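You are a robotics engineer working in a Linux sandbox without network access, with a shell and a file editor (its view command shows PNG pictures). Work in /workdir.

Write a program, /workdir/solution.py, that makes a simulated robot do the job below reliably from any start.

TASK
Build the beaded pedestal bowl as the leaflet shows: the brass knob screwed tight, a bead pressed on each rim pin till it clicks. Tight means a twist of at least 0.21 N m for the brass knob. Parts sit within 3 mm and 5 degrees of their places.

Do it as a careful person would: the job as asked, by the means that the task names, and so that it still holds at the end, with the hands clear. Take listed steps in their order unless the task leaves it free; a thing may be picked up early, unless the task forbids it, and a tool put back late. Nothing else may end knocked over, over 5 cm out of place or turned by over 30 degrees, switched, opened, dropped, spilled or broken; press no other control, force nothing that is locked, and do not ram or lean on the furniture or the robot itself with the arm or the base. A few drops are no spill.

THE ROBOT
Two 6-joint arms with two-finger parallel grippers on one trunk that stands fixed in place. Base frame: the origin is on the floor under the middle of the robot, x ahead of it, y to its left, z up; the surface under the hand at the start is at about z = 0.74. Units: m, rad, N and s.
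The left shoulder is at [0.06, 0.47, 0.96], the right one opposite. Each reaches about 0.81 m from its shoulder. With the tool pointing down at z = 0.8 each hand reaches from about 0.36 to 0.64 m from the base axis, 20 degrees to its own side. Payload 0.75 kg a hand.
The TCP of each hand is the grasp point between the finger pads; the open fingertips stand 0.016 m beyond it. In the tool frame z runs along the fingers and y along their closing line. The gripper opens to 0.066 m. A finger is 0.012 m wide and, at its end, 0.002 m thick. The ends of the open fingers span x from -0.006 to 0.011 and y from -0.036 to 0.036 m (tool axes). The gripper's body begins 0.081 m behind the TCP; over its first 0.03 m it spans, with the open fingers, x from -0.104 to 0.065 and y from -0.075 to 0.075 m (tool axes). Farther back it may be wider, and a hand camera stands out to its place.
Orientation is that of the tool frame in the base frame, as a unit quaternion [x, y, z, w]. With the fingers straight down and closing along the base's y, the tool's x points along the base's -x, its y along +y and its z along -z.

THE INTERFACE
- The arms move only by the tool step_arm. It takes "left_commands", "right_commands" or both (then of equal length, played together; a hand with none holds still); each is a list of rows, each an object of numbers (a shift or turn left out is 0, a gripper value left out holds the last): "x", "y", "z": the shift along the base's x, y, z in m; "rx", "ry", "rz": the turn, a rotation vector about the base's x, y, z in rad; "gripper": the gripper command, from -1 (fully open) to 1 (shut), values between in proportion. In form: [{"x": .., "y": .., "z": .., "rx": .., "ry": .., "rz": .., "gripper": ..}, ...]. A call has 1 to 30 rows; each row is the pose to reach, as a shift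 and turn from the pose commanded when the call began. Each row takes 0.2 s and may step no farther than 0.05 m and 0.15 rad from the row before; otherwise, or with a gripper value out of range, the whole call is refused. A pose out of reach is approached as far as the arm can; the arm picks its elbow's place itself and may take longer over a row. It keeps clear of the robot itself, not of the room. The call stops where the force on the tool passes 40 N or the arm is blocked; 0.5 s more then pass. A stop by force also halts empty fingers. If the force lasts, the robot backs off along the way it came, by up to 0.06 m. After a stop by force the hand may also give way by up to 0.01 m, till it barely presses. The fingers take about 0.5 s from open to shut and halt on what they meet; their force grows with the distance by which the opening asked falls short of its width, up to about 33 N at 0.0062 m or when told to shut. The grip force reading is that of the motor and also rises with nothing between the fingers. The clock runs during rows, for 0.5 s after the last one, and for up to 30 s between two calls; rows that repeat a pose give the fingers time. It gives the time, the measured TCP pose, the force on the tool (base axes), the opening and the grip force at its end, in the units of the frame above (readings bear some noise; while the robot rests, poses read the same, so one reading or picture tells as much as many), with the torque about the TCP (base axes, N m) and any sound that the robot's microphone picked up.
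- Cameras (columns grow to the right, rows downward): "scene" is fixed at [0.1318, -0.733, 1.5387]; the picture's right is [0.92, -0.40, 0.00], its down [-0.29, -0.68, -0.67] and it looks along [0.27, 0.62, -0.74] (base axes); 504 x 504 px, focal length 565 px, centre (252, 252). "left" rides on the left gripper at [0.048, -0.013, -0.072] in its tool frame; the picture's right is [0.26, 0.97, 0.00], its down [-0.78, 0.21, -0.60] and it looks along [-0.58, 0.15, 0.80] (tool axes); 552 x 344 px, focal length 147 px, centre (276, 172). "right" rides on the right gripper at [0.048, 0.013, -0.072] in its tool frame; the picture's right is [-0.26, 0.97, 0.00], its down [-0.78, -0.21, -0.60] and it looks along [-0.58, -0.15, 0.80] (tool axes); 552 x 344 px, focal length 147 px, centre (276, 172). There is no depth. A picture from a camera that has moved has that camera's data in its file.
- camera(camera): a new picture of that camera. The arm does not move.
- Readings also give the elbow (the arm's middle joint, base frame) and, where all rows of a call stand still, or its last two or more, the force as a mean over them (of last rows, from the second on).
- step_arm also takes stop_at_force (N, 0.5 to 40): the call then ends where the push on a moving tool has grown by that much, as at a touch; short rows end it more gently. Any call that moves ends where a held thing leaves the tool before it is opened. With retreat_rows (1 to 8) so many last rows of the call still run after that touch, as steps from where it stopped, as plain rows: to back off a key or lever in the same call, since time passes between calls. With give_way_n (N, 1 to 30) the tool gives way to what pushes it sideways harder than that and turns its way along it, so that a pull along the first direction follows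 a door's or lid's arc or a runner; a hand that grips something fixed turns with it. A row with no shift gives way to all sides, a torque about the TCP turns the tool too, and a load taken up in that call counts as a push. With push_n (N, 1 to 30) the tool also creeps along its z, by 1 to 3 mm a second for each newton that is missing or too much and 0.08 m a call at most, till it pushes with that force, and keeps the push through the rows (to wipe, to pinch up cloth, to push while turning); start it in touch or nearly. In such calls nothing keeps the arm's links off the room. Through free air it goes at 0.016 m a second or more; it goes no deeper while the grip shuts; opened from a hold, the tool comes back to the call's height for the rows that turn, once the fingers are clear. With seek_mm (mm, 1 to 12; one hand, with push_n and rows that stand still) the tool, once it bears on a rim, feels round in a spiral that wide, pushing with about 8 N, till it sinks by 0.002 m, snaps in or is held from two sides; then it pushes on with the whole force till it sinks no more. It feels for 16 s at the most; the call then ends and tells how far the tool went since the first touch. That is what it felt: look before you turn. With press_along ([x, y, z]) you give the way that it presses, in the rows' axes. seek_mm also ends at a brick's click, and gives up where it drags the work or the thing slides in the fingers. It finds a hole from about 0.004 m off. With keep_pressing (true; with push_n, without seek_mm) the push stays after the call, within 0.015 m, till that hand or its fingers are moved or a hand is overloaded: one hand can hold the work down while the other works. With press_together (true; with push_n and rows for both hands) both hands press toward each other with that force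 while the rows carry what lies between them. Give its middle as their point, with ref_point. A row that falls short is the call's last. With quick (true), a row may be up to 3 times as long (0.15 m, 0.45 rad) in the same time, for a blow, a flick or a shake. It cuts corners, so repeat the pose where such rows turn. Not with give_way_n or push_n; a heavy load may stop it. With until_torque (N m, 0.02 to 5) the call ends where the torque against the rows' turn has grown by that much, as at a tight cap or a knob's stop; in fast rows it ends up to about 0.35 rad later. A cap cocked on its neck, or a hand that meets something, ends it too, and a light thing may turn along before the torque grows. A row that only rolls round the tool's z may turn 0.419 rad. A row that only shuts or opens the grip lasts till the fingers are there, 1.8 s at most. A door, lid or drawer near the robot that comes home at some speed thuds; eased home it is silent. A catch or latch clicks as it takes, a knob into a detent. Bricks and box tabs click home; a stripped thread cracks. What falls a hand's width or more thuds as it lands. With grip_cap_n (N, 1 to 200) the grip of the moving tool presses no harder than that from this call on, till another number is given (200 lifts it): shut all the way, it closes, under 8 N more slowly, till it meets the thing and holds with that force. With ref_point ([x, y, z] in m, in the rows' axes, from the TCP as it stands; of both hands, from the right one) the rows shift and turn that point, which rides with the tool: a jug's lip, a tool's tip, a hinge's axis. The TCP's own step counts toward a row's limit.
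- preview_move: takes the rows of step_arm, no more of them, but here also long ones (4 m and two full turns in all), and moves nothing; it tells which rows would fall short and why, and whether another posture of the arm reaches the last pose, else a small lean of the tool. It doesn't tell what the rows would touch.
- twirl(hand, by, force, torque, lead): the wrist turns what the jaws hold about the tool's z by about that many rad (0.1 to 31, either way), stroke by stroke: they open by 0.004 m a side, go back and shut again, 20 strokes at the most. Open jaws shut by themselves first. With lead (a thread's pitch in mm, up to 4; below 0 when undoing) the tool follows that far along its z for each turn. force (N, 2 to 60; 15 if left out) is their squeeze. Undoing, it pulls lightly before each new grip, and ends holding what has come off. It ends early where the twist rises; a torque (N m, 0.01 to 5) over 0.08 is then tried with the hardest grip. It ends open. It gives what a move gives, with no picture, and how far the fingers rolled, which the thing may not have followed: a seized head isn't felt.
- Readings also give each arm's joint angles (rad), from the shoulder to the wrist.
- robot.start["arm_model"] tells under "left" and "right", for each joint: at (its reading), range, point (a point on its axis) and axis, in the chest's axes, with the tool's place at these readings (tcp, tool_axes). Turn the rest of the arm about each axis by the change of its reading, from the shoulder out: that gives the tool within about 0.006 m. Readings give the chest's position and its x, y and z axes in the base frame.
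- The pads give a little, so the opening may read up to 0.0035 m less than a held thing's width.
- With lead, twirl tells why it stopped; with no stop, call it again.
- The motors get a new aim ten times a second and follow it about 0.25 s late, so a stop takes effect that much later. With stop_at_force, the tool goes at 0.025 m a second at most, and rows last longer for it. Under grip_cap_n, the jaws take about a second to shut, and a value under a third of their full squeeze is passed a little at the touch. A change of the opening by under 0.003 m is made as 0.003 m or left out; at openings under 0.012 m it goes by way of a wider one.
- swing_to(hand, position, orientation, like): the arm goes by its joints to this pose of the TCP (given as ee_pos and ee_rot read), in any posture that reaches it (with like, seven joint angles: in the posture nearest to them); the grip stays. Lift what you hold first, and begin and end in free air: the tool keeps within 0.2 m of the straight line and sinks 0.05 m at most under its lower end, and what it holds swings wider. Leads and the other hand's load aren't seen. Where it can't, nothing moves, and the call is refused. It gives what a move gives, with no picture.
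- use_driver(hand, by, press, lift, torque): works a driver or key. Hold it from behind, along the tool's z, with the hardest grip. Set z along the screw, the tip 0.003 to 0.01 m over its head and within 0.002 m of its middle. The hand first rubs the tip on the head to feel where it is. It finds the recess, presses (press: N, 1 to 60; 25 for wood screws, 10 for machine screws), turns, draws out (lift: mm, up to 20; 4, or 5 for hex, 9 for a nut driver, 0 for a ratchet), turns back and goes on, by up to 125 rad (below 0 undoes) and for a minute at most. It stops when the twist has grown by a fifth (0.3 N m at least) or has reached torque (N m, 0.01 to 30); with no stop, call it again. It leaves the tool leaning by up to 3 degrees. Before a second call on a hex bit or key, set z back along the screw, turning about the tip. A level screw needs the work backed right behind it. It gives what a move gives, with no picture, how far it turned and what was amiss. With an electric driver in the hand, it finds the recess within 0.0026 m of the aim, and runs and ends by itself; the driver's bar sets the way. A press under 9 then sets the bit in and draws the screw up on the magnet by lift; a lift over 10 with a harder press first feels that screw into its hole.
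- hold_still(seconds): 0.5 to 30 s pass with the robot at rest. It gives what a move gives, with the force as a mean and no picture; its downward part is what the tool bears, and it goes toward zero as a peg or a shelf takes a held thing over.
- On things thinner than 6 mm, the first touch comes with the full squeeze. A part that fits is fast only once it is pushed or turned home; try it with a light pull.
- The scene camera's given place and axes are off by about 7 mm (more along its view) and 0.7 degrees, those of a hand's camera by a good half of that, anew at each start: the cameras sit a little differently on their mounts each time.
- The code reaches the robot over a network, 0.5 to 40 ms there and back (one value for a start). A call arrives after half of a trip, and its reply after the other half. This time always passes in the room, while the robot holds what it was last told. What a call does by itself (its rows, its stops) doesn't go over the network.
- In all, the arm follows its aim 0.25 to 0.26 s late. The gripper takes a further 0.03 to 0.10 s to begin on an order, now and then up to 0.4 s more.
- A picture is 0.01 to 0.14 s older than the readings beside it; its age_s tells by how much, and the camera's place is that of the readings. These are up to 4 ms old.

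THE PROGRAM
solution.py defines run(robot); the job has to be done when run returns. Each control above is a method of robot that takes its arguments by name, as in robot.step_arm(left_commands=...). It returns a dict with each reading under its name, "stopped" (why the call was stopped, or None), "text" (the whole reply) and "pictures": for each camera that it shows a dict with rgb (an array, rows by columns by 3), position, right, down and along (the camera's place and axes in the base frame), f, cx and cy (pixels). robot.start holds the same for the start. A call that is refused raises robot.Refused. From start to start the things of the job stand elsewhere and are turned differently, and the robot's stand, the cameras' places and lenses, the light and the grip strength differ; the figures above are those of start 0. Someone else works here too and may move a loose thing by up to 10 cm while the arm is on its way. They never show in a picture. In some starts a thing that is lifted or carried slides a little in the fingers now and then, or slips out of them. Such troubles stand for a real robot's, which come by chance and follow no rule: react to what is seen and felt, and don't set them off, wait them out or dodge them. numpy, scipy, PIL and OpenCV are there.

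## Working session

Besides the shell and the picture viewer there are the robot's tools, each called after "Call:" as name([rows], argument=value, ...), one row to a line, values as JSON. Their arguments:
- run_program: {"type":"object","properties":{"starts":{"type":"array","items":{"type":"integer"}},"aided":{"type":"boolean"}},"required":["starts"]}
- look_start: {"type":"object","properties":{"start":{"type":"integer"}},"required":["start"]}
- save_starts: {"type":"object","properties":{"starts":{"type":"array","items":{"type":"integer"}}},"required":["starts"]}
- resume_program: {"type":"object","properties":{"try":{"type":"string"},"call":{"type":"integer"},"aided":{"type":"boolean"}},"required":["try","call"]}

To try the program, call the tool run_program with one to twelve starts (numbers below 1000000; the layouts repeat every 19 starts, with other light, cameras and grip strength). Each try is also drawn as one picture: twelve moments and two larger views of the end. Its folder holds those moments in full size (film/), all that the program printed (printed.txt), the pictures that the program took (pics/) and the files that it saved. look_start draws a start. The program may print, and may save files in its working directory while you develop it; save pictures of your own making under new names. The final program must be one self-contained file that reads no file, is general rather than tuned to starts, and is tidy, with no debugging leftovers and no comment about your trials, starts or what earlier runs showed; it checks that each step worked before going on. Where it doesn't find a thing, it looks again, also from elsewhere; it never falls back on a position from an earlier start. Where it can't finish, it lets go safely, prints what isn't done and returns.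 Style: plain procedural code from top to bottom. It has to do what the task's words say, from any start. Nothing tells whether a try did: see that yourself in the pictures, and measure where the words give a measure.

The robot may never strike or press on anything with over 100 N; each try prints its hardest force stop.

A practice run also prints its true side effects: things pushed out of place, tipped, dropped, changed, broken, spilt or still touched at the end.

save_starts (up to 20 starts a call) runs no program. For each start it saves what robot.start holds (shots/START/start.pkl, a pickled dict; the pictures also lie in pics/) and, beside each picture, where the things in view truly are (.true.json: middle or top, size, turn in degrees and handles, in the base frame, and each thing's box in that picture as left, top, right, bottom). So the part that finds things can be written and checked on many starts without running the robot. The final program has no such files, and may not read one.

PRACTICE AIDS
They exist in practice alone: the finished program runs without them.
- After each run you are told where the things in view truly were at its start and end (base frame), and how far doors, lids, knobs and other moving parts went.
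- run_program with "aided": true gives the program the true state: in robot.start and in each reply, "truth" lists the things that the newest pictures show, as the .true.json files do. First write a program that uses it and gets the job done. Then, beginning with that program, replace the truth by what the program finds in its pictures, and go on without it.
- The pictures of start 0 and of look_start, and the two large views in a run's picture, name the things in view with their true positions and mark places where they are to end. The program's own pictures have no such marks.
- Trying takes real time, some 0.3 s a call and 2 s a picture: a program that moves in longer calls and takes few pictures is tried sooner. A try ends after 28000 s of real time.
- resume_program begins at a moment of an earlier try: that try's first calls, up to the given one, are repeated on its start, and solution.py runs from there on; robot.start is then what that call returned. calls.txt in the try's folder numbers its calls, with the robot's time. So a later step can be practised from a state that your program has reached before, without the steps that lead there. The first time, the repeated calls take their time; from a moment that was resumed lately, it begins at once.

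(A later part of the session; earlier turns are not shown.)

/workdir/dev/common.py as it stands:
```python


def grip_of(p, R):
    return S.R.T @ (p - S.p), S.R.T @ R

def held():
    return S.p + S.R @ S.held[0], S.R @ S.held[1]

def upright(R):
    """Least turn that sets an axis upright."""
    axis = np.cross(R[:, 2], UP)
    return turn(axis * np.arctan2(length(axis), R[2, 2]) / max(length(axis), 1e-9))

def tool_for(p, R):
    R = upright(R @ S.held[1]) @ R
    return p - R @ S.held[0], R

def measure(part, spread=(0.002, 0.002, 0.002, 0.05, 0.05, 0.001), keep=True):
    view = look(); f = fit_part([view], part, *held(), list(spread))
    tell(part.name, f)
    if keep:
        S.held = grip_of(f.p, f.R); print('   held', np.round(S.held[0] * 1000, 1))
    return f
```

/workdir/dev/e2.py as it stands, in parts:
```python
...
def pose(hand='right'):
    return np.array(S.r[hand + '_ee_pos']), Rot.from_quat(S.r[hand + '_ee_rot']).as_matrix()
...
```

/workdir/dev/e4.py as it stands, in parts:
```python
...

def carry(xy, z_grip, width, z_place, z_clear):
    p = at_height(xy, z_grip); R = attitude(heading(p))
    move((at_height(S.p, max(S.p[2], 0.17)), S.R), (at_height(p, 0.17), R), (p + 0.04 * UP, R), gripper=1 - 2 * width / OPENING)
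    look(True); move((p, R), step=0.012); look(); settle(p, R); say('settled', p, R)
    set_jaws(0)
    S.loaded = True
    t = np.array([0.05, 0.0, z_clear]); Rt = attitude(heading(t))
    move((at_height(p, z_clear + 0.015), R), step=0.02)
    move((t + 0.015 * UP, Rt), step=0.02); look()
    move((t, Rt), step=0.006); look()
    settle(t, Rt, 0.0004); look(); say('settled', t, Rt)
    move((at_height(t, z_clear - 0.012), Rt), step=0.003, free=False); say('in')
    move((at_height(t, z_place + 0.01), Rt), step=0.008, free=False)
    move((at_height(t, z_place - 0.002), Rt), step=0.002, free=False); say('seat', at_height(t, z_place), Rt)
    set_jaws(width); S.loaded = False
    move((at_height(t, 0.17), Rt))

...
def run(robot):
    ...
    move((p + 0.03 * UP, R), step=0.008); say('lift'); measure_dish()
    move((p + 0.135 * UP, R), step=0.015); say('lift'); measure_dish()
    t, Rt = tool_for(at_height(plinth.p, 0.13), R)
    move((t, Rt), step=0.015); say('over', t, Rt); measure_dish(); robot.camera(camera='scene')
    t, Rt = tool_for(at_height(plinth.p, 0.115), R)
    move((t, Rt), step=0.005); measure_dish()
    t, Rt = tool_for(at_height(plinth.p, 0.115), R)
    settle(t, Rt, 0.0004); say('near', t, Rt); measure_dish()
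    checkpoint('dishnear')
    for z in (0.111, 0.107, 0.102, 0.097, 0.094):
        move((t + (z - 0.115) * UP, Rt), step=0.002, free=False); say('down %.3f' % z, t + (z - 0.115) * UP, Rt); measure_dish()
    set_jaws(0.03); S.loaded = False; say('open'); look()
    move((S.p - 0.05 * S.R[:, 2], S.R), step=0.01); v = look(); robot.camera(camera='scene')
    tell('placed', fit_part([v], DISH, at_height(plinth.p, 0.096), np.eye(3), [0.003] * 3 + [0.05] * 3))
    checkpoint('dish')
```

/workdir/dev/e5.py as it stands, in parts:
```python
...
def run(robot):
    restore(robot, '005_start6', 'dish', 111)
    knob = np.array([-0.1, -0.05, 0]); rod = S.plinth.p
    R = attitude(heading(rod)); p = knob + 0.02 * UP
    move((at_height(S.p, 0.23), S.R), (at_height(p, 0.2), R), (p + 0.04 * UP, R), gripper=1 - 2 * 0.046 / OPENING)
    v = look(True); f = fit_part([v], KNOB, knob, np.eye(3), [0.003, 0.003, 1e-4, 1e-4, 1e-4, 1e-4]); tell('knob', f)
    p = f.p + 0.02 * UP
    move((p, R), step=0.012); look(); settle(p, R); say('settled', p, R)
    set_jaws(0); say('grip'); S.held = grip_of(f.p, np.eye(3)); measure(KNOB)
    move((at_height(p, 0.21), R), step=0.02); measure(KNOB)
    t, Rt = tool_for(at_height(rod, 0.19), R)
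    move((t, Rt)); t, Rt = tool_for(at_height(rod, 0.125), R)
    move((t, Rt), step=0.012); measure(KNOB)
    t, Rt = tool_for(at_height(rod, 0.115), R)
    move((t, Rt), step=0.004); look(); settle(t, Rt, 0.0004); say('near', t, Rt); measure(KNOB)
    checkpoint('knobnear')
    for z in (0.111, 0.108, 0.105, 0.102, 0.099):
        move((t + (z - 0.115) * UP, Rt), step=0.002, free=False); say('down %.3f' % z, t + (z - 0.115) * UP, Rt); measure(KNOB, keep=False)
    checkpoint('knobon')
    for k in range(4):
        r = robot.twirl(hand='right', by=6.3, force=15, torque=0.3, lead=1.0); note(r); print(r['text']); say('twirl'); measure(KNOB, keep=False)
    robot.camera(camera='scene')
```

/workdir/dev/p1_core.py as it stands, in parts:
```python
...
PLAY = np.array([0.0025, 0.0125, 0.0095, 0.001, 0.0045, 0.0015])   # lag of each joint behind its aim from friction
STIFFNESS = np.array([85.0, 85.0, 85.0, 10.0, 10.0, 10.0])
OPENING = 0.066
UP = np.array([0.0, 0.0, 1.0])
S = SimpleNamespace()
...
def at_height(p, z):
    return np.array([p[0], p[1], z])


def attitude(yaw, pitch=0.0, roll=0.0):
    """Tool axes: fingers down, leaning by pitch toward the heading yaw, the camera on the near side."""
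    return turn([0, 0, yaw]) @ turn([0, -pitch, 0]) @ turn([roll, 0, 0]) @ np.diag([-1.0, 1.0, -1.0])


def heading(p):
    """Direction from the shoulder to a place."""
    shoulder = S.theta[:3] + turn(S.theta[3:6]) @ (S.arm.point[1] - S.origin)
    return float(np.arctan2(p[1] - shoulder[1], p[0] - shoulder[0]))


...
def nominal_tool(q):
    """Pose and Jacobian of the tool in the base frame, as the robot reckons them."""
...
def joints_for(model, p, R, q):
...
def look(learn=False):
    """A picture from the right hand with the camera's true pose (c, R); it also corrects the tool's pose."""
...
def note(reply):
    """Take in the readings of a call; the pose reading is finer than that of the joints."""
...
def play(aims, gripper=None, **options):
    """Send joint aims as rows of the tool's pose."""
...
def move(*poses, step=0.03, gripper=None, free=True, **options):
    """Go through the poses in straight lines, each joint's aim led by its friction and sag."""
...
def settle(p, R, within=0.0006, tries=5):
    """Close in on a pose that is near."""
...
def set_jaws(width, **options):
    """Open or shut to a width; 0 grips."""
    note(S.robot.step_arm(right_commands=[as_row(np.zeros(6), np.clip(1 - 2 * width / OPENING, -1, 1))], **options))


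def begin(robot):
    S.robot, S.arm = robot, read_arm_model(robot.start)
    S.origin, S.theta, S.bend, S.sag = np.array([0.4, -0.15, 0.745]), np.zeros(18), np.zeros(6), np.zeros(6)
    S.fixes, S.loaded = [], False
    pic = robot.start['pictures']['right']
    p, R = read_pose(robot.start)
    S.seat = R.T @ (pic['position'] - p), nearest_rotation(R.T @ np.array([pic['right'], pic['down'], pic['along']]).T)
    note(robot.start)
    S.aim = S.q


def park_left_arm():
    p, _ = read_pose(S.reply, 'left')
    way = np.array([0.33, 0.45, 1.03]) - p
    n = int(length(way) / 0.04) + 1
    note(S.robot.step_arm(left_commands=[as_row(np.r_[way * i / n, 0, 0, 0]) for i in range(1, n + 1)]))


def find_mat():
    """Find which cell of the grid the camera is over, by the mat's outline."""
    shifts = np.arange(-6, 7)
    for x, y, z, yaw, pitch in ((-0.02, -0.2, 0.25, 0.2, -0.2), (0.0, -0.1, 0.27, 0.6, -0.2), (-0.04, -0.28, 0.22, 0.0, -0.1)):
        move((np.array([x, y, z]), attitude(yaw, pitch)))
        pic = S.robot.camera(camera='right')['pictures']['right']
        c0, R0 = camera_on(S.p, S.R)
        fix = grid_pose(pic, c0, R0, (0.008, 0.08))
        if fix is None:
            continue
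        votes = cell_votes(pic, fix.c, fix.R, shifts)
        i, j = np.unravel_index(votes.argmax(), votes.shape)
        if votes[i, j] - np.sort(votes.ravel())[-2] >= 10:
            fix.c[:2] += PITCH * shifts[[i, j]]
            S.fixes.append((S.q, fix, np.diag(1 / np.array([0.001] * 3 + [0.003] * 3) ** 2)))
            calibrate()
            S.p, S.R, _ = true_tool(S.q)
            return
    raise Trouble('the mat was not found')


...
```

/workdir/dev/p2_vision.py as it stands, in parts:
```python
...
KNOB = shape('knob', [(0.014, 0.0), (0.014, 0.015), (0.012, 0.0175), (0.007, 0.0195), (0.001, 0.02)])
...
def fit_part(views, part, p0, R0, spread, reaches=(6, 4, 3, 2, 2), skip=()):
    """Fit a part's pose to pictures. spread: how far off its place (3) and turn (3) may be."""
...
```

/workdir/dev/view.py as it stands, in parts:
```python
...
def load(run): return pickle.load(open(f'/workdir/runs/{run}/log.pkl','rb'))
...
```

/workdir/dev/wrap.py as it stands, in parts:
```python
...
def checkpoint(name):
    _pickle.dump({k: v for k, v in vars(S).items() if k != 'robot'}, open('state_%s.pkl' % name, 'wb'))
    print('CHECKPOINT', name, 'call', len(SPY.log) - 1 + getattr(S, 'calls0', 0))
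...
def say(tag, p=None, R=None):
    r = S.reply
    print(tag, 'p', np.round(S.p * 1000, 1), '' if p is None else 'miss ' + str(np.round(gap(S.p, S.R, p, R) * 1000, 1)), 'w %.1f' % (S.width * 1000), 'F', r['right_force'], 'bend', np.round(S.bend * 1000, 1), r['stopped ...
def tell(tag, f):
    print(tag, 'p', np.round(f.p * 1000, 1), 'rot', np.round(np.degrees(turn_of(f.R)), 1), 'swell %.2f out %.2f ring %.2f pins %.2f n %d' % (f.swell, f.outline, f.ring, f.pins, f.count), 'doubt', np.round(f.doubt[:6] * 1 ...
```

Call:
resume_program(try="006_start6", call=130)

```text
start 6: the program ran to its end; ended at 268 s after 90 calls; force stops 0; side effects: none; picture: runs/007_start6/film.png
truly, at the start (base frame, m): marble plinth middle [0.453, -0.147, 0.801], turned -90.0 degrees; flared foot middle [0.318, -0.022, 0.772], turned -90.0 degrees; wooden collar middle [0.303, -0.117, 0.759], turned -90.0 degrees; fluted dish middle [0.453, 0.108, 0.781], turned -90.0 degrees; brass knob middle [0.303, -0.197, 0.756], turned -90.0 degrees; rim bead middle [0.313, -0.287, 0.766], turned -90.0 degrees; rim bead middle [0.313, -0.339, 0.766], turned -90.0 degrees; rim bead middle [0.313, -0.391, 0.766], turned -90.0 degrees; rim bead middle [0.313, -0.443, 0.766], turned -90.0 degrees; rim bead middle [0.383, -0.287, 0.766], turned -90.0 degrees; rim bead middle [0.383, -0.339, 0.766], turned -90.0 degrees; rim bead middle [0.383, -0.391, 0.766], turned -90.0 degrees; rim bead middle [0.383, -0.443, 0.766], turned -90.0 degrees; rim bead middle [0.453, -0.287, 0.766], turned -90.0 degrees; rim bead middle [0.453, -0.339, 0.766], turned -90.0 degrees; rim bead middle [0.453, -0.391, 0.766], turned -90.0 degrees
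truly, at the end (base frame, m): marble plinth middle [0.448, -0.146, 0.801], turned -100.0 degrees; flared foot middle [0.448, -0.146, 0.79], turned -120.0 degrees; wooden collar middle [0.448, -0.146, 0.829], turned -108.0 degrees; fluted dish middle [0.448, -0.146, 0.878], turned 53.0 degrees; brass knob middle [0.448, -0.146, 0.858], turned 79.0 degrees; rim bead middle [0.313, -0.287, 0.766], turned -90.0 degrees; rim bead middle [0.313, -0.339, 0.766], turned -90.0 degrees; rim bead middle [0.313, -0.391, 0.766], turned -90.0 degrees; rim bead middle [0.313, -0.443, 0.766], turned -90.0 degrees; rim bead middle [0.383, -0.287, 0.766], turned -90.0 degrees; rim bead middle [0.383, -0.339, 0.766], turned -90.0 degrees; rim bead middle [0.383, -0.391, 0.766], turned -90.0 degrees; rim bead middle [0.383, -0.443, 0.766], turned -90.0 degrees; rim bead middle [0.453, -0.287, 0.766], turned -90.0 degrees; rim bead middle [0.453, -0.339, 0.766], turned -90.0 degrees; rim bead middle [0.453, -0.391, 0.766], turned -90.0 degrees
.166 lag [  3.4 -17.9  17.2 -11.1 -30.2  13.5] p [ 45.6   0.2 119.6] F [-4.9, -4.2, 0.0] T [0.34, -0.11, 0.03] w 26.7  []
tight q6 -2.136 lag [  3.4 -18.   17.2 -11.2 -30.3  13.7] p [ 45.6   0.2 119.6] F [-4.9, -4.6, 1.1] T [0.4, -0.06, 0.03] w 26.7  []
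tight q6 -2.108 lag [  3.4 -18.5  18.3 -11.3 -30.8  15.6] p [ 45.7   0.3 119.6] F [-4.7, -4.1, 1.0] T [0.39, -0.14, 0.03] w 26.7  []
tight q6 -2.073 lag [  3.7 -18.   17.5 -10.8 -30.   11. ] p [ 45.8   0.1 119.6] F [1.0, 1.2, 7.0] T [0.11, 0.24, 0.02] w 26.7  []
tight q6 -2.051 lag [  4.9 -18.   17.3 -13.2 -30.2  18.7] p [ 45.9  -0.1 119.6] F [-3.1, -2.8, 3.6] T [0.1, -0.15, 0.07] w 26.7  []
tight q6 -2.019 lag [  4.9 -17.9  17.1 -13.  -28.4  16.8] p [ 46.2   0.1 119.6] F [1.4, 1.5, 7.5] T [0.1, 0.22, 0.0] w 26.7  []
tight q6 -1.991 lag [  4.7 -18.   17.3 -12.6 -30.1  19. ] p [ 45.9  -0.1 119.6] F [-5.6, -5.5, 0.6] T [0.4, -0.16, 0.05] w 26.7  []
tight q6 -1.960 lag [  4.8 -17.9  17.  -13.  -28.4  17.7] p [ 46.1   0.1 119.6] F [-3.3, -1.7, 3.3] T [0.13, -0.23, 0.02] w 26.7  []
tight q6 -1.929 lag [  4.5 -16.   13.6 -11.4 -24.8  16.6] p [ 46.1  -0.1 119.6] F [1.3, 1.0, 4.9] T [-0.01, -0.05, 0.06] w 26.7  []
tight q6 -1.899 lag [  4.8 -15.9  13.5 -13.  -25.1  16.9] p [ 46.   -0.  119.6] F [-1.8, -0.9, 1.6] T [0.37, -0.19, 0.02] w 26.7  []
tight q6 -1.871 lag [  4.9 -15.9  13.5 -13.1 -25.1  18.7] p [ 46.   -0.  119.6] F [-5.1, -4.1, -0.7] T [0.38, -0.23, 0.04] w 26.7  []
tight q6 -1.836 lag [  4.7 -15.8  13.5 -12.9 -25.   13.9] p [ 46.   -0.  119.6] F [-5.0, -5.4, 0.7] T [0.45, -0.25, 0.01] w 26.7  []
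tight q6 -1.805 lag [  4.8 -15.8  13.5 -13.  -25.   12.8] p [ 46.   -0.  119.6] F [-4.5, -4.3, 0.9] T [0.45, -0.23, 0.01] w 26.7  []
tight q6 -1.777 lag [  4.9 -16.4  14.6 -13.3 -25.5  14.6] p [ 46.1   0.1 119.6] F [-5.9, -4.0, -1.7] T [0.45, -0.27, 0.01] w 26.7  []
tight q6 -1.745 lag [  3.8 -14.7  11.5 -10.8 -21.5  12.7] p [ 46.1   0.2 119.6] F [4.2, 3.2, 6.6] T [0.05, 0.17, -0.01] w 26.7  []
tight q6 -1.723 lag [  5.  -14.7  11.5 -13.2 -21.4  20.7] p [ 46.2   0.1 119.6] F [0.6, -0.5, 3.5] T [0.14, -0.27, 0.06] w 26.7  []
tight q6 -1.688 lag [  4.8 -14.6  11.5 -12.9 -21.6  15.8] p [ 46.2   0.1 119.7] F [-1.3, -2.1, 1.0] T [0.38, -0.18, 0.03] w 26.7  []
tight q6 -1.658 lag [  4.8 -14.7  11.4 -13.2 -21.6  15.8] p [ 46.1   0.1 119.6] F [0.0, -0.6, 0.7] T [0.32, -0.16, -0.01] w 26.9  []
open q6 -1.656 lag [  5.6 -14.7  11.4 -14.7 -21.7  13.8] p [ 46.2   0.  119.6] F [1.1, 1.3, 1.0] T [-0.09, 0.01, 0.05] w 39.8  []
```

```bash
cd /workdir; cat runs/007_start6/printed.txt | cut -c1-260
```

```text
down q6 0.003 lag [  5.7  10.3 -10.4   4.1   9.9   4.7] p [ 50.2  -1.6 126. ] F [1.8, 1.1, 9.1] T [-0.2, 0.12, -0.02] w 26.7  []
turn q6 0.606 lag [ 3.4  9.5 -9.   7.9  8.6  1.6] p [ 49.9  -1.2 125.9] F [-3.2, -2.7, 3.6] T [0.21, -0.11, 0.01] w 26.7  []
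turn q6 1.204 lag [ 2.2  8.  -6.5  9.2  6.5  4. ] p [ 49.8  -0.8 125.9] F [-2.7, -3.4, 3.8] T [0.24, -0.13, 0.03] w 26.7  []
turn q6 1.808 lag [  0.   -2.   10.1  15.1 -11.4  -0.2] p [ 50.1  -0.6 125.6] F [-3.9, -3.4, 2.9] T [0.26, -0.15, 0.02] w 26.7  []
turn q6 2.407 lag [  0.3  -7.5  18.6  15.1 -19.5   0.7] p [ 50.5  -0.4 125.2] F [2.7, 0.6, 1.7] T [0.0, 0.07, 0.03] w 26.7  []
open q6 2.407 lag [  0.5  -6.9  17.1  12.9 -19.5   0.8] p [ 50.   -0.4 125. ] F [-1.1, -1.1, 0.0] T [0.06, -0.19, 0.01] w 39.7  []
back q6 -2.398 lag [  7.7 -14.8  13.5  -9.6 -31.6   5.8] p [ 46.3  -2.4 120.2] F [-7.7, -6.7, 0.3] T [0.12, -0.09, -0.04] w 39.7  []
shut q6 -2.400 lag [  5.4 -15.9  15.2 -10.7 -30.4   7.9] p [ 46.   -1.  120.1] F [-3.8, -2.8, 0.3] T [-0.22, 0.07, 0.03] w 26.9  []
turn q6 -1.808 lag [  4.8 -16.   15.2 -14.9 -19.3  15.8] p [ 47.    1.3 120. ] F [4.8, 5.6, 4.8] T [0.12, 0.08, -0.01] w 26.9  []
turn q6 -1.213 lag [  4.8 -14.4  11.6 -15.   -2.5  20.9] p [ 49.    2.8 119.7] F [6.5, 6.6, 2.6] T [0.05, 0.05, 0.06] w 26.9  []
turn q6 -0.607 lag [ 4.7 -9.9  4.4 -6.2 15.4 14.6] p [ 51.5   2.7 119.9] F [10.0, 7.6, 3.4] T [0.15, 0.0, 0.04] w 26.9  []
turn q6 -0.002 lag [ 5.6 -8.9  2.   4.1 17.4  9.6] p [ 52.8   0.7 119.7] F [7.1, 5.8, 2.3] T [0.25, -0.13, 0.01] w 26.9  []
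turn q6 0.602 lag [ 9.  -7.7 -0.9 13.  14.   5.6] p [ 53.9  -2.9 119.5] F [6.2, 1.6, 1.3] T [0.13, -0.18, 0.03] w 26.6  []
turn q6 1.203 lag [ 8.1 -6.6 -3.8 14.8 -0.5  4.9] p [ 50.9  -5.2 119.3] F [2.0, -1.2, 4.0] T [0.26, -0.16, 0.09] w 26.6  []
turn q6 1.810 lag [  5.7  -7.6  -1.8  18.  -14.   -2.3] p [ 48.8  -6.1 119.4] F [-7.1, -8.7, 0.2] T [0.23, -0.41, 0.04] w 26.6  []
turn q6 2.403 lag [  2.  -11.2   6.   13.  -28.4   4.7] p [ 46.3  -4.5 119.9] F [-6.5, -7.4, 2.9] T [0.05, -0.18, 0.11] w 26.6  []
open q6 2.405 lag [  2.  -11.    5.4  12.8 -25.    2.8] p [ 46.6  -4.1 119.8] F [3.0, 1.4, 0.1] T [-0.15, 0.09, 0.0] w 39.7  []
back q6 -2.395 lag [  5.  -13.9  10.6  -9.8 -25.9   2.6] p [ 45.7  -1.1 119.8] F [-7.6, -6.2, -0.8] T [0.04, -0.14, 0.0] w 39.7  []
shut q6 -2.402 lag [  6.4 -14.5  11.5 -11.2 -26.5   9.7] p [ 46.1  -1.4 119.8] F [-4.0, -4.7, 0.7] T [0.12, -0.2, 0.0] w 26.9  []
turn q6 -1.817 lag [  8.4 -16.1  13.2 -15.1 -28.2  24.6] p [ 46.3  -1.6 119.4] F [2.0, 0.1, 6.3] T [-0.01, 0.07, 0.04] w 26.9  []
turn q6 -1.215 lag [  8.2  -8.7  -0.6 -13.3 -12.4  23. ] p [ 46.3  -2.  119.2] F [0.4, 0.4, 6.9] T [-0.13, 0.04, 0.07] w 26.9  []
turn q6 -0.604 lag [ 3.9 -6.1 -4.3 -5.8 -7.2 11.5] p [ 46.   -1.3 119.5] F [-2.6, -1.3, 6.2] T [-0.03, -0.09, 0.04] w 26.9  []
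turn q6 0.000 lag [-0.  -4.7 -8.6  0.8 -2.2  7.5] p [ 45.4  -0.9 118.9] F [-2.5, -1.9, 5.8] T [-0.06, -0.08, 0.05] w 26.9  []
turn q6 0.606 lag [-1.4 -5.  -8.6  2.3 -1.9  1.8] p [ 45.2  -0.7 118.8] F [-1.2, -1.7, 1.9] T [0.14, 0.24, 0.02] w 26.9  []
turn q6 1.208 lag [-3.6 -4.9 -8.9  8.2 -0.3 -0.2] p [ 45.3  -0.5 118.7] F [-1.5, -2.4, -0.4] T [0.21, 0.09, 0.05] w 26.9  []
turn q6 1.808 lag [-4.  -7.5 -4.   9.2 -7.1 -0.2] p [ 45.2  -0.6 118.8] F [-5.2, -4.6, -0.2] T [0.28, -0.2, 0.03] w 26.9  []
turn q6 2.409 lag [ -4.3 -15.9  10.2  11.  -23.2  -1.1] p [ 45.4  -0.6 118.6] F [-4.6, -3.2, -0.3] T [0.19, -0.13, 0.0] w 26.9  []
open q6 2.409 lag [ -4.  -16.   10.5   9.2 -26.   -1. ] p [ 44.9  -0.8 118.6] F [-5.4, -4.8, -0.1] T [0.07, -0.16, 0.02] w 39.8  []
back q6 -2.396 lag [  5.6 -14.6  11.8 -10.  -26.2   3.6] p [ 46.1  -1.2 119.8] F [-5.3, -3.6, -0.1] T [0.04, -0.17, -0.01] w 39.8  []
shut q6 -2.398 lag [  5.  -14.6  12.1  -9.7 -26.    5.8] p [ 46.   -0.9 119.8] F [-5.5, -4.7, 0.0] T [0.12, 0.02, -0.07] w 26.9  []
turn q6 -1.812 lag [  6.7 -14.8  12.1 -13.1 -25.   20. ] p [ 46.4  -0.9 119.8] F [1.4, 1.4, 7.6] T [-0.04, 0.01, 0.05] w 26.9  []
turn q6 -1.215 lag [  7.2 -11.5   6.  -14.8 -16.3  22.9] p [ 46.5  -0.7 119.7] F [2.1, 1.4, 7.0] T [-0.08, -0.04, 0.12] w 26.9  []
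turn q6 -0.609 lag [  3.9 -10.8   3.5  -9.7 -13.9  16.8] p [ 46.   -0.4 119.3] F [2.4, 1.7, 7.5] T [-0.19, -0.09, 0.07] w 26.9  []
turn q6 0.003 lag [-0.1 -4.8 -8.6 -1.1 -0.6  4.6] p [ 45.4  -0.5 118.8] F [1.4, 0.9, 4.6] T [0.0, 0.22, 0.02] w 26.9  []
turn q6 0.607 lag [-2.9 -4.7 -9.4  4.1  1.7  0.6] p [ 45.3  -0.  118.7] F [1.3, 1.2, 2.1] T [0.1, 0.23, 0.02] w 26.9  []
turn q6 1.206 lag [-4.6 -5.3 -9.3  8.1  1.5  1.7] p [ 45.1  -0.  118.4] F [-5.6, -4.6, -0.1] T [0.38, -0.17, -0.01] w 26.9  []
turn q6 1.810 lag [ -4.7 -11.1   1.3   9.  -11.1  -2.4] p [ 45.2  -0.  118.5] F [-4.2, -3.7, -0.2] T [0.19, -0.1, 0.01] w 26.9  []
turn q6 2.409 lag [ -5.  -16.8  12.3   9.1 -22.9  -1.1] p [ 45.4   0.4 118.7] F [-4.7, -4.1, -0.3] T [0.15, -0.06, 0.03] w 26.9  []
open q6 2.410 lag [ -5.1 -16.8  11.9   9.4 -18.1  -2. ] p [ 46.1   0.9 118.6] F [3.1, 1.9, 0.2] T [-0.13, 0.09, 0.04] w 39.8  []
back q6 -2.396 lag [  5.5 -16.5  15.2  -9.8 -32.    3.5] p [ 45.8  -1.4 119.8] F [-3.1, -3.0, 0.3] T [0.0, -0.09, 0.03] w 39.8  []
shut q6 -2.398 lag [  3.5 -17.9  17.2  -9.9 -32.2   5.8] p [ 45.5  -0.3 119.6] F [-4.4, -3.1, 0.1] T [0.05, 0.03, -0.07] w 26.9  []
turn q6 -1.812 lag [  5.3 -16.1  13.4 -13.  -25.9  19.8] p [ 46.   -0.4 119.5] F [2.2, 2.3, 6.9] T [-0.08, 0.0, 0.04] w 26.9  []
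turn q6 -1.213 lag [  5.4 -12.3   6.1 -13.  -16.3  20.8] p [ 46.1  -0.3 119.3] F [1.2, 0.8, 7.5] T [-0.09, -0.03, 0.07] w 26.9  []
turn q6 -0.606 lag [ 3.4 -9.1 -0.7 -9.6 -9.1 13.7] p [ 45.7  -0.3 119. ] F [1.7, 1.3, 7.8] T [-0.15, 0.1, 0.07] w 26.9  []
turn q6 -0.000 lag [-0.3 -4.8 -9.1 -1.3  1.9  7.8] p [ 45.6  -0.1 118.7] F [1.2, 2.1, 2.8] T [0.02, 0.25, 0.01] w 26.7  []
turn q6 0.604 lag [-3.3 -5.1 -9.3  4.4  2.9  3.7] p [ 45.4   0.2 118.5] F [0.7, 0.6, 2.0] T [0.09, 0.24, 0.03] w 26.7  []
turn q6 1.208 lag [-4.3 -5.5 -8.8  7.8  2.  -0.2] p [ 45.4   0.1 118.4] F [-4.3, -3.0, 0.4] T [0.32, -0.22, -0.01] w 26.7  []
turn q6 1.806 lag [ -4.3 -11.3   1.6   8.  -10.8   1.8] p [ 45.4   0.  118.4] F [-5.6, -4.6, -0.6] T [0.28, -0.33, 0.0] w 26.7  []
turn q6 2.409 lag [ -4.7 -18.1  13.6   9.2 -24.7  -1.1] p [ 45.4   0.2 118.4] F [-5.6, -4.5, 0.5] T [0.13, -0.37, 0.06] w 26.9  []
open q6 2.410 lag [ -4.5 -18.5  13.7   9.4 -20.7  -2.3] p [ 46.1   0.6 118.2] F [2.3, 2.7, 0.8] T [-0.16, 0.09, -0.03] w 39.8  []
back q6 -2.389 lag [  6.8 -14.9  13.1  -9.7 -31.9  -3.2] p [ 45.9  -2.2 120. ] F [-7.0, -6.5, 0.4] T [0.16, -0.13, -0.02] w 39.8  []
shut q6 -2.398 lag [  3.2 -16.1  15.1 -11.2 -30.1   5.6] p [ 45.2  -0.  119.9] F [-3.6, -2.4, -0.9] T [-0.12, 0.09, 0.02] w 26.7  []
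CHECKPOINT snug call 192
tight q6 -2.375 lag [  2.8 -16.3  15.3  -9.9 -29.9  12.9] p [ 45.3  -0.  119.9] F [-2.5, -2.9, 0.2] T [-0.05, 0.2, 0.02] w 26.7  []
tight q6 -2.346 lag [  3.1 -16.9  16.5 -10.3 -30.4  13.5] p [ 45.5   0.1 119.9] F [-3.6, -2.4, -0.9] T [0.08, 0.18, 0.04] w 26.7  []
tight q6 -2.316 lag [  2.9 -17.   16.5 -10.3 -30.3  13.7] p [ 45.4   0.1 119.9] F [-3.7, -4.2, 0.7] T [0.23, 0.05, -0.01] w 26.7  []
tight q6 -2.286 lag [  2.9 -17.8  17.2 -10.  -30.4  13.7] p [ 45.6   0.2 119.6] F [-5.2, -3.7, 0.1] T [0.29, -0.03, 0.07] w 26.7  []
tight q6 -2.262 lag [  3.3 -17.8  17.1 -11.2 -30.4  19.5] p [ 45.6   0.2 119.7] F [-2.7, -2.9, 0.8] T [0.13, -0.11, 0.08] w 26.7  []
tight q6 -2.224 lag [  3.3 -17.8  17.1 -11.3 -30.3  11.5] p [ 45.6   0.2 119.7] F [-5.2, -4.1, 1.2] T [0.4, -0.08, 0.0] w 26.7  []
tight q6 -2.196 lag [  3.4 -17.8  17.2 -11.3 -30.3  13.5] p [ 45.6   0.2 119.7] F [-4.0, -4.3, 1.5] T [0.38, -0.07, 0.03] w 26.7  []
tight q6 -2.166 lag [  3.4 -17.9  17.2 -11.1 -30.2  13.5] p [ 45.6   0.2 119.6] F [-4.9, -4.2, 0.0] T [0.34, -0.11, 0.03] w 26.7  []
tight q6 -2.136 lag [  3.4 -18.   17.2 -11.2 -30.3  13.7] p [ 45.6   0.2 119.6] F [-4.9, -4.6, 1.1] T [0.4, -0.06, 0.03] w 26.7  []
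tight q6 -2.108 lag [  3.4 -18.5  18.3 -11.3 -30.8  15.6] p [ 45.7   0.3 119.6] F [-4.7, -4.1, 1.0] T [0.39, -0.14, 0.03] w 26.7  []
tight q6 -2.073 lag [  3.7 -18.   17.5 -10.8 -30.   11. ] p [ 45.8   0.1 119.6] F [1.0, 1.2, 7.0] T [0.11, 0.24, 0.02] w 26.7  []
tight q6 -2.051 lag [  4.9 -18.   17.3 -13.2 -30.2  18.7] p [ 45.9  -0.1 119.6] F [-3.1, -2.8, 3.6] T [0.1, -0.15, 0.07] w 26.7  []
tight q6 -2.019 lag [  4.9 -17.9  17.1 -13.  -28.4  16.8] p [ 46.2   0.1 119.6] F [1.4, 1.5, 7.5] T [0.1, 0.22, 0.0] w 26.7  []
tight q6 -1.991 lag [  4.7 -18.   17.3 -12.6 -30.1  19. ] p [ 45.9  -0.1 119.6] F [-5.6, -5.5, 0.6] T [0.4, -0.16, 0.05] w 26.7  []
tight q6 -1.960 lag [  4.8 -17.9  17.  -13.  -28.4  17.7] p [ 46.1   0.1 119.6] F [-3.3, -1.7, 3.3] T [0.13, -0.23, 0.02] w 26.7  []
tight q6 -1.929 lag [  4.5 -16.   13.6 -11.4 -24.8  16.6] p [ 46.1  -0.1 119.6] F [1.3, 1.0, 4.9] T [-0.01, -0.05, 0.06] w 26.7  []
tight q6 -1.899 lag [  4.8 -15.9  13.5 -13.  -25.1  16.9] p [ 46.   -0.  119.6] F [-1.8, -0.9, 1.6] T [0.37, -0.19, 0.02] w 26.7  []
tight q6 -1.871 lag [  4.9 -15.9  13.5 -13.1 -25.1  18.7] p [ 46.   -0.  119.6] F [-5.1, -4.1, -0.7] T [0.38, -0.23, 0.04] w 26.7  []
tight q6 -1.836 lag [  4.7 -15.8  13.5 -12.9 -25.   13.9] p [ 46.   -0.  119.6] F [-5.0, -5.4, 0.7] T [0.45, -0.25, 0.01] w 26.7  []
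tight q6 -1.805 lag [  4.8 -15.8  13.5 -13.  -25.   12.8] p [ 46.   -0.  119.6] F [-4.5, -4.3, 0.9] T [0.45, -0.23, 0.01] w 26.7  []
tight q6 -1.777 lag [  4.9 -16.4  14.6 -13.3 -25.5  14.6] p [ 46.1   0.1 119.6] F [-5.9, -4.0, -1.7] T [0.45, -0.27, 0.01] w 26.7  []
tight q6 -1.745 lag [  3.8 -14.7  11.5 -10.8 -21.5  12.7] p [ 46.1   0.2 119.6] F [4.2, 3.2, 6.6] T [0.05, 0.17, -0.01] w 26.7  []
tight q6 -1.723 lag [  5.  -14.7  11.5 -13.2 -21.4  20.7] p [ 46.2   0.1 119.6] F [0.6, -0.5, 3.5] T [0.14, -0.27, 0.06] w 26.7  []
tight q6 -1.688 lag [  4.8 -14.6  11.5 -12.9 -21.6  15.8] p [ 46.2   0.1 119.7] F [-1.3, -2.1, 1.0] T [0.38, -0.18, 0.03] w 26.7  []
tight q6 -1.658 lag [  4.8 -14.7  11.4 -13.2 -21.6  15.8] p [ 46.1   0.1 119.6] F [0.0, -0.6, 0.7] T [0.32, -0.16, -0.01] w 26.9  []
open q6 -1.656 lag [  5.6 -14.7  11.4 -14.7 -21.7  13.8] p [ 46.2   0.  119.6] F [1.1, 1.3, 1.0] T [-0.09, 0.01, 0.05] w 39.8  []
```

```bash
cd /workdir
python - <<'E'
import pickle
L=pickle.load(open('runs/007_start6/log.pkl','rb'))
print(L[1]['reply'].keys()); print(L[1]['reply']['text'])
L=pickle.load(open('runs/005_start6/log.pkl','rb'))
print(L[0]['reply']['right_ee_rot'],L[0]['reply']['right_ee_pos'], L[0]['reply'].keys())
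L=pickle.load(open('runs/004_start6/log.pkl','rb'))
print(L[53]['reply']['text'][-900:])
E
cat > dev/e7.py <<'E'

def roll(by, step=0.13, **options):
    n = int(abs(by) / step) + 1
    play([S.aim + np.r_[0, 0, 0, 0, 0, by * (i + 1) / n] for i in range(n)], **options)

def st(tag):
    r = S.reply
    print(tag, 'q', np.round(S.q, 2), 'lag', np.round((S.aim - S.q) * 1000, 1), 'p', np.round(S.p * 1000, 1), 'F', r['right_force'], 'T', r['right_wrist_torque'], r['stopped'] or '')

def run(robot):
    np.set_printoptions(suppress=True, linewidth=200, precision=2)
    begin(robot); park_left_arm()
    p, R = np.array([0.42, -0.2, 0.95]), attitude(0.6)
    r = robot.swing_to(hand='right', position=list(p), orientation=list(Rotation.from_matrix(R).as_quat()), like=S.reply['right_joint angles'])
    note(r); print(r['text'][-300:]); S.aim = joints_for(nominal_tool, p, R, S.q); st('swung')
    for k in range(4): roll(0.6); st('roll')
    for k in range(8): roll(-0.6); st('roll')
    for k in range(4): roll(0.6); st('roll')
    for sign in (1, -1):
      for j in range(6):
        for k in range(2):
            d = np.zeros(6); d[j] = 0.04 * sign
            play([S.aim + d / 2, S.aim + d]); 
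        st('joint %d %d' % (j, sign))
E
cat dev/p1_core.py dev/p2_vision.py dev/common.py dev/e7.py dev/wrap.py > solution.py
```

```text
dict_keys(['stopped', 'text', 'time', 'left_ee_pos', 'left_ee_rot', 'left_force', 'left_wrist_torque', 'left_gripper_width', 'left_gripper_force', 'left_joint angles', 'left_elbow', 'right_ee_pos', 'right_ee_rot', 'right_force', 'right_wrist_torque', 'right_gripper_width', 'right_gripper_force', 'right_joint angles', 'right_elbow', "right joints allow a turn about the tool's z of", 'chest position', 'chest axes', 'pictures'])
time: 138.1
left_ee_pos: [0.3285, 0.4481, 1.0376]
left_ee_rot: [0.002, 1.0, -0.003, -0.004]
left_force: [0.0, 0.6, -0.6]
left_wrist_torque: [-0.01, 0.01, 0.0]
left_gripper_width: 0.0659
left_gripper_force: 0.0
left_joint angles: [0.075, -0.286, 0.0, 1.948, 0.007, 1.489, 0.07]
left_elbow: [0.0331, 0.4719, 1.2651]
right_ee_pos: [0.4527, -0.1458, 0.8732]
right_ee_rot: [-0.338, 0.941, 0.0, 0.007]
right_force: [1.8, 1.1, 9.1]
right_wrist_torque: [-0.2, 0.12, -0.02]
right_gripper_width: 0.0267
right_gripper_force: 32.3
right_joint angles: [0.693, 0.62, 0.0, 1.281, -0.005, 1.229, 0.003]
right_elbow: [0.2311, -0.3281, 1.1699]
right joints allow a turn about the tool's z of: [2.967, -2.967]
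chest position: [-0.0001, -0.0, 0.9602]
chest axes: [[1.0, 0.0, 0.0002], [0.0, 1.0, 0.0], [-0.0002, 0.0, 1.0]]
[0.002, 1.0, 0.0, -0.007] [0.3132, -0.4861, 1.0635] dict_keys(['stopped', 'text', 'time', 'left_ee_pos', 'left_ee_rot', 'left_force', 'left_wrist_torque', 'left_gripper_width', 'left_gripper_force', 'left_joint angles', 'left_elbow', 'right_ee_pos', 'right_ee_rot', 'right_force', 'right_wrist_torque', 'right_gripper_width', 'right_gripper_force', 'right_joint angles', 'right_elbow', 'chest position', 'chest axes', 'arm_model', 'pictures'])
taken
```

Call:
run_program(starts=[6])

```text
start 6: the program ran to its end; ended at 52 s after 42 calls; force stops 0; side effects: none; picture: runs/008_start6/film.png
truly, at the start (base frame, m): marble plinth middle [0.453, -0.147, 0.801], turned -90.0 degrees; flared foot middle [0.318, -0.022, 0.772], turned -90.0 degrees; wooden collar middle [0.303, -0.117, 0.759], turned -90.0 degrees; fluted dish middle [0.453, 0.108, 0.781], turned -90.0 degrees; brass knob middle [0.303, -0.197, 0.756], turned -90.0 degrees; rim bead middle [0.313, -0.287, 0.766], turned -90.0 degrees; rim bead middle [0.313, -0.339, 0.766], turned -90.0 degrees; rim bead middle [0.313, -0.391, 0.766], turned -90.0 degrees; rim bead middle [0.313, -0.443, 0.766], turned -90.0 degrees; rim bead middle [0.383, -0.287, 0.766], turned -90.0 degrees; rim bead middle [0.383, -0.339, 0.766], turned -90.0 degrees; rim bead middle [0.383, -0.391, 0.766], turned -90.0 degrees; rim bead middle [0.383, -0.443, 0.766], turned -90.0 degrees; rim bead middle [0.453, -0.287, 0.766], turned -90.0 degrees; rim bead middle [0.453, -0.339, 0.766], turned -90.0 degrees; rim bead middle [0.453, -0.391, 0.766], turned -90.0 degrees
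truly, at the end (base frame, m): marble plinth middle [0.453, -0.147, 0.801], turned -90.0 degrees; flared foot middle [0.318, -0.022, 0.772], turned -90.0 degrees; wooden collar middle [0.303, -0.117, 0.759], turned -90.0 degrees; fluted dish middle [0.453, 0.108, 0.781], turned -90.0 degrees; brass knob middle [0.303, -0.197, 0.756], turned -90.0 degrees; rim bead middle [0.313, -0.287, 0.766], turned -90.0 degrees; rim bead middle [0.313, -0.339, 0.766], turned -90.0 degrees; rim bead middle [0.313, -0.391, 0.766], turned -90.0 degrees; rim bead middle [0.313, -0.443, 0.766], turned -90.0 degrees; rim bead middle [0.383, -0.287, 0.766], turned -90.0 degrees; rim bead middle [0.383, -0.339, 0.766], turned -90.0 degrees; rim bead middle [0.383, -0.391, 0.766], turned -90.0 degrees; rim bead middle [0.383, -0.443, 0.766], turned -90.0 degrees; rim bead middle [0.453, -0.287, 0.766], turned -90.0 degrees; rim bead middle [0.453, -0.339, 0.766], turned -90.0 degrees; rim bead middle [0.453, -0.391, 0.766], turned -90.0 degrees
  0.1  -0.1  -1.2] p [ 18.  -51.  198.4] F [1.0, 0.8, 0.7] T [-0.08, -0.02, 0.01] 
roll q [ 0.64  0.36  1.47  0.    1.33 -1.76] lag [ -0.3 -10.   -7.3  -0.3  -0.2   1.6] p [ 18.  -51.  198.4] F [0.7, 0.0, 0.4] T [-0.01, 0.03, -0.02] 
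roll q [ 0.64  0.36  1.47  0.    1.33 -1.16] lag [ -0.2 -10.1  -7.4  -0.1  -0.2   3.5] p [ 18.1 -51.1 198.3] F [-2.8, -2.1, 0.0] T [0.12, -0.05, -0.01] 
roll q [ 0.64  0.36  1.47 -0.    1.33 -0.56] lag [ -0.3 -10.   -7.2   0.3  -0.1   1.8] p [ 18.2 -51.1 198.4] F [-3.5, -2.4, -0.8] T [0.08, -0.08, 0.02] 
roll q [ 0.64  0.36  1.47 -0.    1.33  0.04] lag [ -0.3 -10.4  -6.9   0.1  -0.1   0.7] p [ 18.3 -51.1 198.3] F [-0.9, 0.2, 0.6] T [0.05, -0.04, 0.0] 
joint 0 1 q [0.72 0.36 1.47 0.   1.33 0.05] lag [  0.2 -11.3  -5.3  -0.2  -1.8  -4.4] p [ -4.1 -23.4 198.4] F [-1.2, -1.4, -0.2] T [0.12, 0.0, -0.02] 
joint 1 1 q [ 0.72  0.44  1.47 -0.    1.33  0.04] lag [ 0.2 -5.  -5.6  0.   1.6  2.7] p [ -5.5 -24.7 165.3] F [0.8, 0.7, 2.7] T [-0.08, 0.17, 0.01] 
joint 2 1 q [0.72 0.44 1.54 0.   1.33 0.04] lag [ 0.2 -9.9  3.3 -0.4 -0.3  4.6] p [-22.5 -39.5 145.1] F [1.7, 2.1, 2.0] T [-0.05, -0.04, 0.0] 
joint 3 1 q [0.72 0.44 1.54 0.08 1.33 0.04] lag [  0.3 -10.   -2.1   3.2  -0.    0.8] p [-33.3 -29.4 144.3] F [2.7, 1.4, 1.2] T [-0.12, 0.08, 0.03] 
joint 4 1 q [0.72 0.44 1.55 0.08 1.4  0.04] lag [  0.5 -10.2  -3.6   1.2   4.8   0.6] p [-45.  -39.  147.1] F [0.5, 0.6, 0.7] T [0.09, -0.11, 0.0] 
joint 5 1 q [0.72 0.44 1.55 0.08 1.41 0.12] lag [  0.6 -10.2  -3.8   0.3   1.7   3.8] p [-45.6 -39.3 147.2] F [0.9, 0.2, 0.8] T [0.02, -0.12, 0.03] 
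joint 0 -1 q [0.65 0.44 1.55 0.08 1.41 0.12] lag [ -2.3 -10.5  -4.    1.   -4.4   0.7] p [-25.8 -63.7 147.3] F [-2.6, -1.6, 0.5] T [0.09, 0.0, -0.05] 
joint 1 -1 q [0.65 0.38 1.55 0.08 1.41 0.12] lag [ -2.2 -30.8  -4.    0.9  -2.3   0.7] p [-22.8 -61.5 171.6] F [4.0, 2.6, -2.0] T [-0.02, -0.14, 0.05] 
joint 2 -1 q [0.64 0.38 1.48 0.08 1.41 0.12] lag [ -0.8 -28.9 -15.6   0.1  -2.4  -1.2] p [ -6.5 -49.8 189.6] F [0.0, -0.2, -3.8] T [0.05, -0.05, -0.02] 
joint 3 -1 q [0.64 0.38 1.47 0.   1.41 0.12] lag [ -0.7 -27.6 -10.9  -4.9  -2.4   0.8] p [  3.3 -60.9 190.8] F [-0.8, -0.7, -3.4] T [0.12, -0.05, -0.02] 
joint 4 -1 q [ 0.64  0.38  1.47 -0.    1.34  0.12] lag [ -0.7 -27.2 -10.4   0.1  -9.   -1.2] p [ 15.7 -52.9 189.9] F [-1.1, -1.3, -1.2] T [-0.03, 0.16, 0.02] 
joint 5 -1 q [0.64 0.38 1.47 0.   1.33 0.05] lag [ -0.5 -27.   -8.7  -0.2  -2.4  -4.4] p [ 17.2 -51.8 190.4] F [1.0, 0.9, -2.6] T [0.02, -0.08, -0.02]
```

```bash
cd /workdir; head -22 runs/008_start6/printed.txt | cut -c1-260
```

```text
t_wrist_torque: [-0.04, 0.16, -0.01]
right_gripper_width: 0.0659
right_gripper_force: 0.1
right_joint angles: [0.646, 0.356, 0.0, 1.477, 0.0, 1.335, 0.045]
right_elbow: [0.188, -0.3728, 1.2199]
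chest position: [0.0, -0.0, 0.9602]
chest axes: [[1.0, 0.0001, 0.0], [-0.0001, 1.0, 0.0], [0.0, 0.0, 1.0]]
swung q [0.65 0.36 1.48 0.   1.33 0.04] lag [ -2.8  -6.1 -14.6  -0.1  -5.2  -2.2] p [ 15.1 -52.  198.1] F [-5.2, -4.9, -1.2] T [-0.04, 0.16, -0.01] 
roll q [0.65 0.36 1.47 0.   1.33 0.63] lag [ -2.5  -7.7 -12.1  -0.1  -3.1   8.6] p [ 16.1 -51.6 198.1] F [-5.0, -2.7, -1.3] T [0.02, -0.14, -0.01] 
roll q [0.64 0.36 1.47 0.   1.33 1.24] lag [ -0.7  -8.1 -10.5  -1.9  -3.3   6.8] p [ 16.6 -51.7 198.3] F [-5.0, -4.1, -2.3] T [0.14, -0.07, -0.01] 
roll q [0.64 0.36 1.47 0.   1.33 1.84] lag [ -0.6  -8.5 -10.2  -0.2   0.2   2.5] p [ 17.4 -51.6 198.2] F [-2.5, -2.6, -0.6] T [0.09, -0.07, -0.02] 
roll q [ 0.64  0.36  1.47 -0.    1.33  2.44] lag [-0.6 -8.9 -9.   0.  -0.3  4.8] p [ 17.6 -51.4 198.4] F [-3.5, -2.4, -1.3] T [0.08, -0.07, -0.04] 
roll q [0.64 0.36 1.47 0.   1.33 1.85] lag [-0.6 -9.7 -8.4 -0.  -0.3 -4.1] p [ 17.7 -51.4 198.2] F [-2.7, -2.2, 0.2] T [0.14, -0.08, -0.01] 
roll q [ 0.64  0.36  1.47 -0.    1.33  1.25] lag [-0.7 -9.8 -8.3  0.1 -0.2 -5.1] p [ 17.8 -51.3 198.2] F [-2.5, -2.2, -0.5] T [0.11, -0.07, -0.05] 
roll q [0.64 0.36 1.47 0.   1.33 0.64] lag [-0.2 -9.8 -8.2 -1.7 -0.   1.8] p [ 17.8 -51.2 198.2] F [-2.1, -1.3, 0.0] T [-0.02, -0.1, 0.04] 
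roll q [0.64 0.36 1.47 0.   1.33 0.04] lag [ 0.7 -9.9 -7.3 -2.2 -0.3  1. ] p [ 18.2 -51.2 198.5] F [-2.7, -1.7, 0.6] T [0.04, -0.08, -0.02] 
roll q [ 0.64  0.36  1.47 -0.    1.33 -0.55] lag [ 0.6 -9.8 -7.4  1.7 -0.3 -7.1] p [ 18.6 -51.7 198.5] F [-2.4, -2.1, -0.4] T [0.15, -0.08, -0.01] 
roll q [ 0.64  0.36  1.47 -0.    1.33 -1.15] lag [-0.7 -9.8 -7.2  1.8 -0.1 -5.2] p [ 18.3 -51.2 198.5] F [-2.9, -1.8, -1.0] T [0.16, -0.07, -0.04] 
roll q [ 0.64  0.36  1.47 -0.    1.33 -1.75] lag [-0.6 -9.9 -7.1  1.9 -0.1 -3.1] p [ 18.3 -51.3 198.5] F [-2.9, -2.1, -1.4] T [0.12, -0.01, -0.02] 
roll q [ 0.64  0.36  1.47 -0.    1.33 -2.36] lag [ -0.5 -10.   -7.2   0.1  -0.1  -1.2] p [ 18.  -51.  198.4] F [1.0, 0.8, 0.7] T [-0.08, -0.02, 0.01] 
roll q [ 0.64  0.36  1.47  0.    1.33 -1.76] lag [ -0.3 -10.   -7.3  -0.3  -0.2   1.6] p [ 18.  -51.  198.4] F [0.7, 0.0, 0.4] T [-0.01, 0.03, -0.02] 
roll q [ 0.64  0.36  1.47  0.    1.33 -1.16] lag [ -0.2 -10.1  -7.4  -0.1  -0.2   3.5] p [ 18.1 -51.1 198.3] F [-2.8, -2.1, 0.0] T [0.12, -0.05, -0.01] 
```

```bash
cd /workdir
python - <<'E'
import pickle
L=pickle.load(open('runs/004_start6/log.pkl','rb'))
print(L[52]['reply']['stopped'])
for i in (50,52,54,56): 
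    print(i,L[i]['call'],L[i]['reply'].get('right_ee_pos'),L[i]['reply'].get('right_joint angles'),L[i]['reply'].get('time'))
E
python - <<'E'
s=open('/workdir/dev/p1_core.py').read()
s=s.replace("""    note(robot.start)
    S.aim = S.q
""","""    note(robot.start)


def swing(p, R):
    \"\"\"Go to a pose by the joints; from then on the pose that the robot aims at is known exactly.\"\"\"
    S.aim = joints_for(true_tool, p, R, S.q) + S.sag
    p, R, _ = nominal_tool(S.aim)
    note(S.robot.swing_to(hand='right', position=p.tolist(), orientation=Rotation.from_matrix(R).as_quat().tolist(),
                          like=np.insert(S.aim, 2, 0.0).tolist()))
""")
s=s.replace("S.theta, S.bend, S.sag = np.array([0.4, -0.15, 0.745]), np.zeros(18), np.zeros(6), np.zeros(6)","S.theta, S.bend, S.sag = np.array([0.4, -0.15, 0.745]), np.zeros(18), np.zeros(6), SAG")
s=s.replace("STIFFNESS =","SAG = np.array([0.0, -0.015, -0.006, 0.0, 0.0, 0.0])\nSTIFFNESS =")
s=s.replace("""        move((np.array([x, y, z]), attitude(yaw, pitch)))
        pic =""","""        swing(np.array([x, y, z]), attitude(yaw, pitch))
        pic =""")
open('/workdir/dev/p1_core.py','w').write(s)
E
cat >> dev/common.py <<'E'

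def roll(by, step=0.13, **options):
    n = int(abs(by) / step) + 1
    play([S.aim + np.r_[0, 0, 0, 0, 0, by * (i + 1) / n] for i in range(n)], **options)

def st(tag):
    r = S.reply
    print(tag, 'q6 %.3f' % S.q[5], 'lag', np.round((S.aim - S.q - S.sag) * 1000, 1), 'p', np.round(S.p * 1000, 1), 'F', r['right_force'], 'T', r['right_wrist_torque'], 'w %.1f' % (S.width * 1000), r['stopped'] or '', [l for l in r['text'].split('\n') if 'sound' in l])
E
python - <<'E'
s=open('/workdir/dev/e4.py').read()
s=s[s.index('def carry'):]
s=s.replace("Rt = attitude(heading(t))","Rt = R")
s=s.replace("""    checkpoint('dishnear')
    for z in (0.111, 0.107, 0.102, 0.097, 0.094):""","""    for z in (0.094,):""")
s+='''
    knob = np.array([-0.1, -0.05, 0]); rod = S.plinth.p
    R = attitude(heading(rod)); p = knob + 0.023 * UP
    move((at_height(S.p, 0.23), S.R), (at_height(p, 0.2), R), (p + 0.04 * UP, R), gripper=1 - 2 * 0.046 / OPENING)
    v = look(True); f = fit_part([v], KNOB, knob, np.eye(3), [0.003, 0.003, 1e-4, 1e-4, 1e-4, 1e-4]); tell('knob', f)
    p = f.p + 0.023 * UP
    move((p, R), step=0.012); look(); settle(p, R); say('settled', p, R)
    set_jaws(0); say('grip'); S.held = grip_of(f.p, np.eye(3)); measure(KNOB)
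    move((at_height(p, 0.21), R), step=0.02); measure(KNOB)
    t, Rt = tool_for(at_height(rod, 0.19), R)
    move((t, Rt)); t, Rt = tool_for(at_height(rod, 0.125), R)
    move((t, Rt), step=0.012); measure(KNOB)
    t, Rt = tool_for(at_height(rod, 0.115), R)
    move((t, Rt), step=0.004); look(); settle(t, Rt, 0.0004); say('near', t, Rt); measure(KNOB)
    checkpoint('knobnear')
    t, Rt = S.p.copy(), S.R.copy()
    move((t - 0.011 * UP, Rt), step=0.002, free=False); st('down')
    for stroke in range(8):
        while S.q[5] < 2.4:
            roll(1.2, until_torque=0.15); st('turn')
            if S.reply['stopped'] or abs(S.reply['right_wrist_torque'][2]) > 0.15: break
        else:
            set_jaws(0.04); roll(-4.8); st('back'); measure(KNOB, keep=False); set_jaws(0)
            continue
        break
    checkpoint('snug')
'''
open('/workdir/dev/e8.py','w').write(s)
E
cat dev/p1_core.py dev/p2_vision.py dev/common.py dev/e8.py dev/wrap.py > solution.py
```

```text
stopped in row 11 (right hand): the force on the tool passed its limit at 51 N (the readings are from after the stop); the commanded pose is now the measured one
50 step_arm [0.4535, -0.1455, 0.901] [0.695, 0.597, 0.0, 1.223, -0.016, 1.314, 0.009] 54.5
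52 step_arm [0.4548, -0.1437, 0.8426] [0.696, 0.656, 0.0, 1.323, -0.017, 1.129, 0.012] 57.5
54 step_arm [0.4538, -0.1446, 0.8427] [0.696, 0.656, 0.0, 1.323, -0.017, 1.136, 0.01] 58.4
56 step_arm [0.4539, -0.1462, 0.9197] [0.695, 0.583, 0.0, 1.183, -0.016, 1.374, 0.007] 59.6
```

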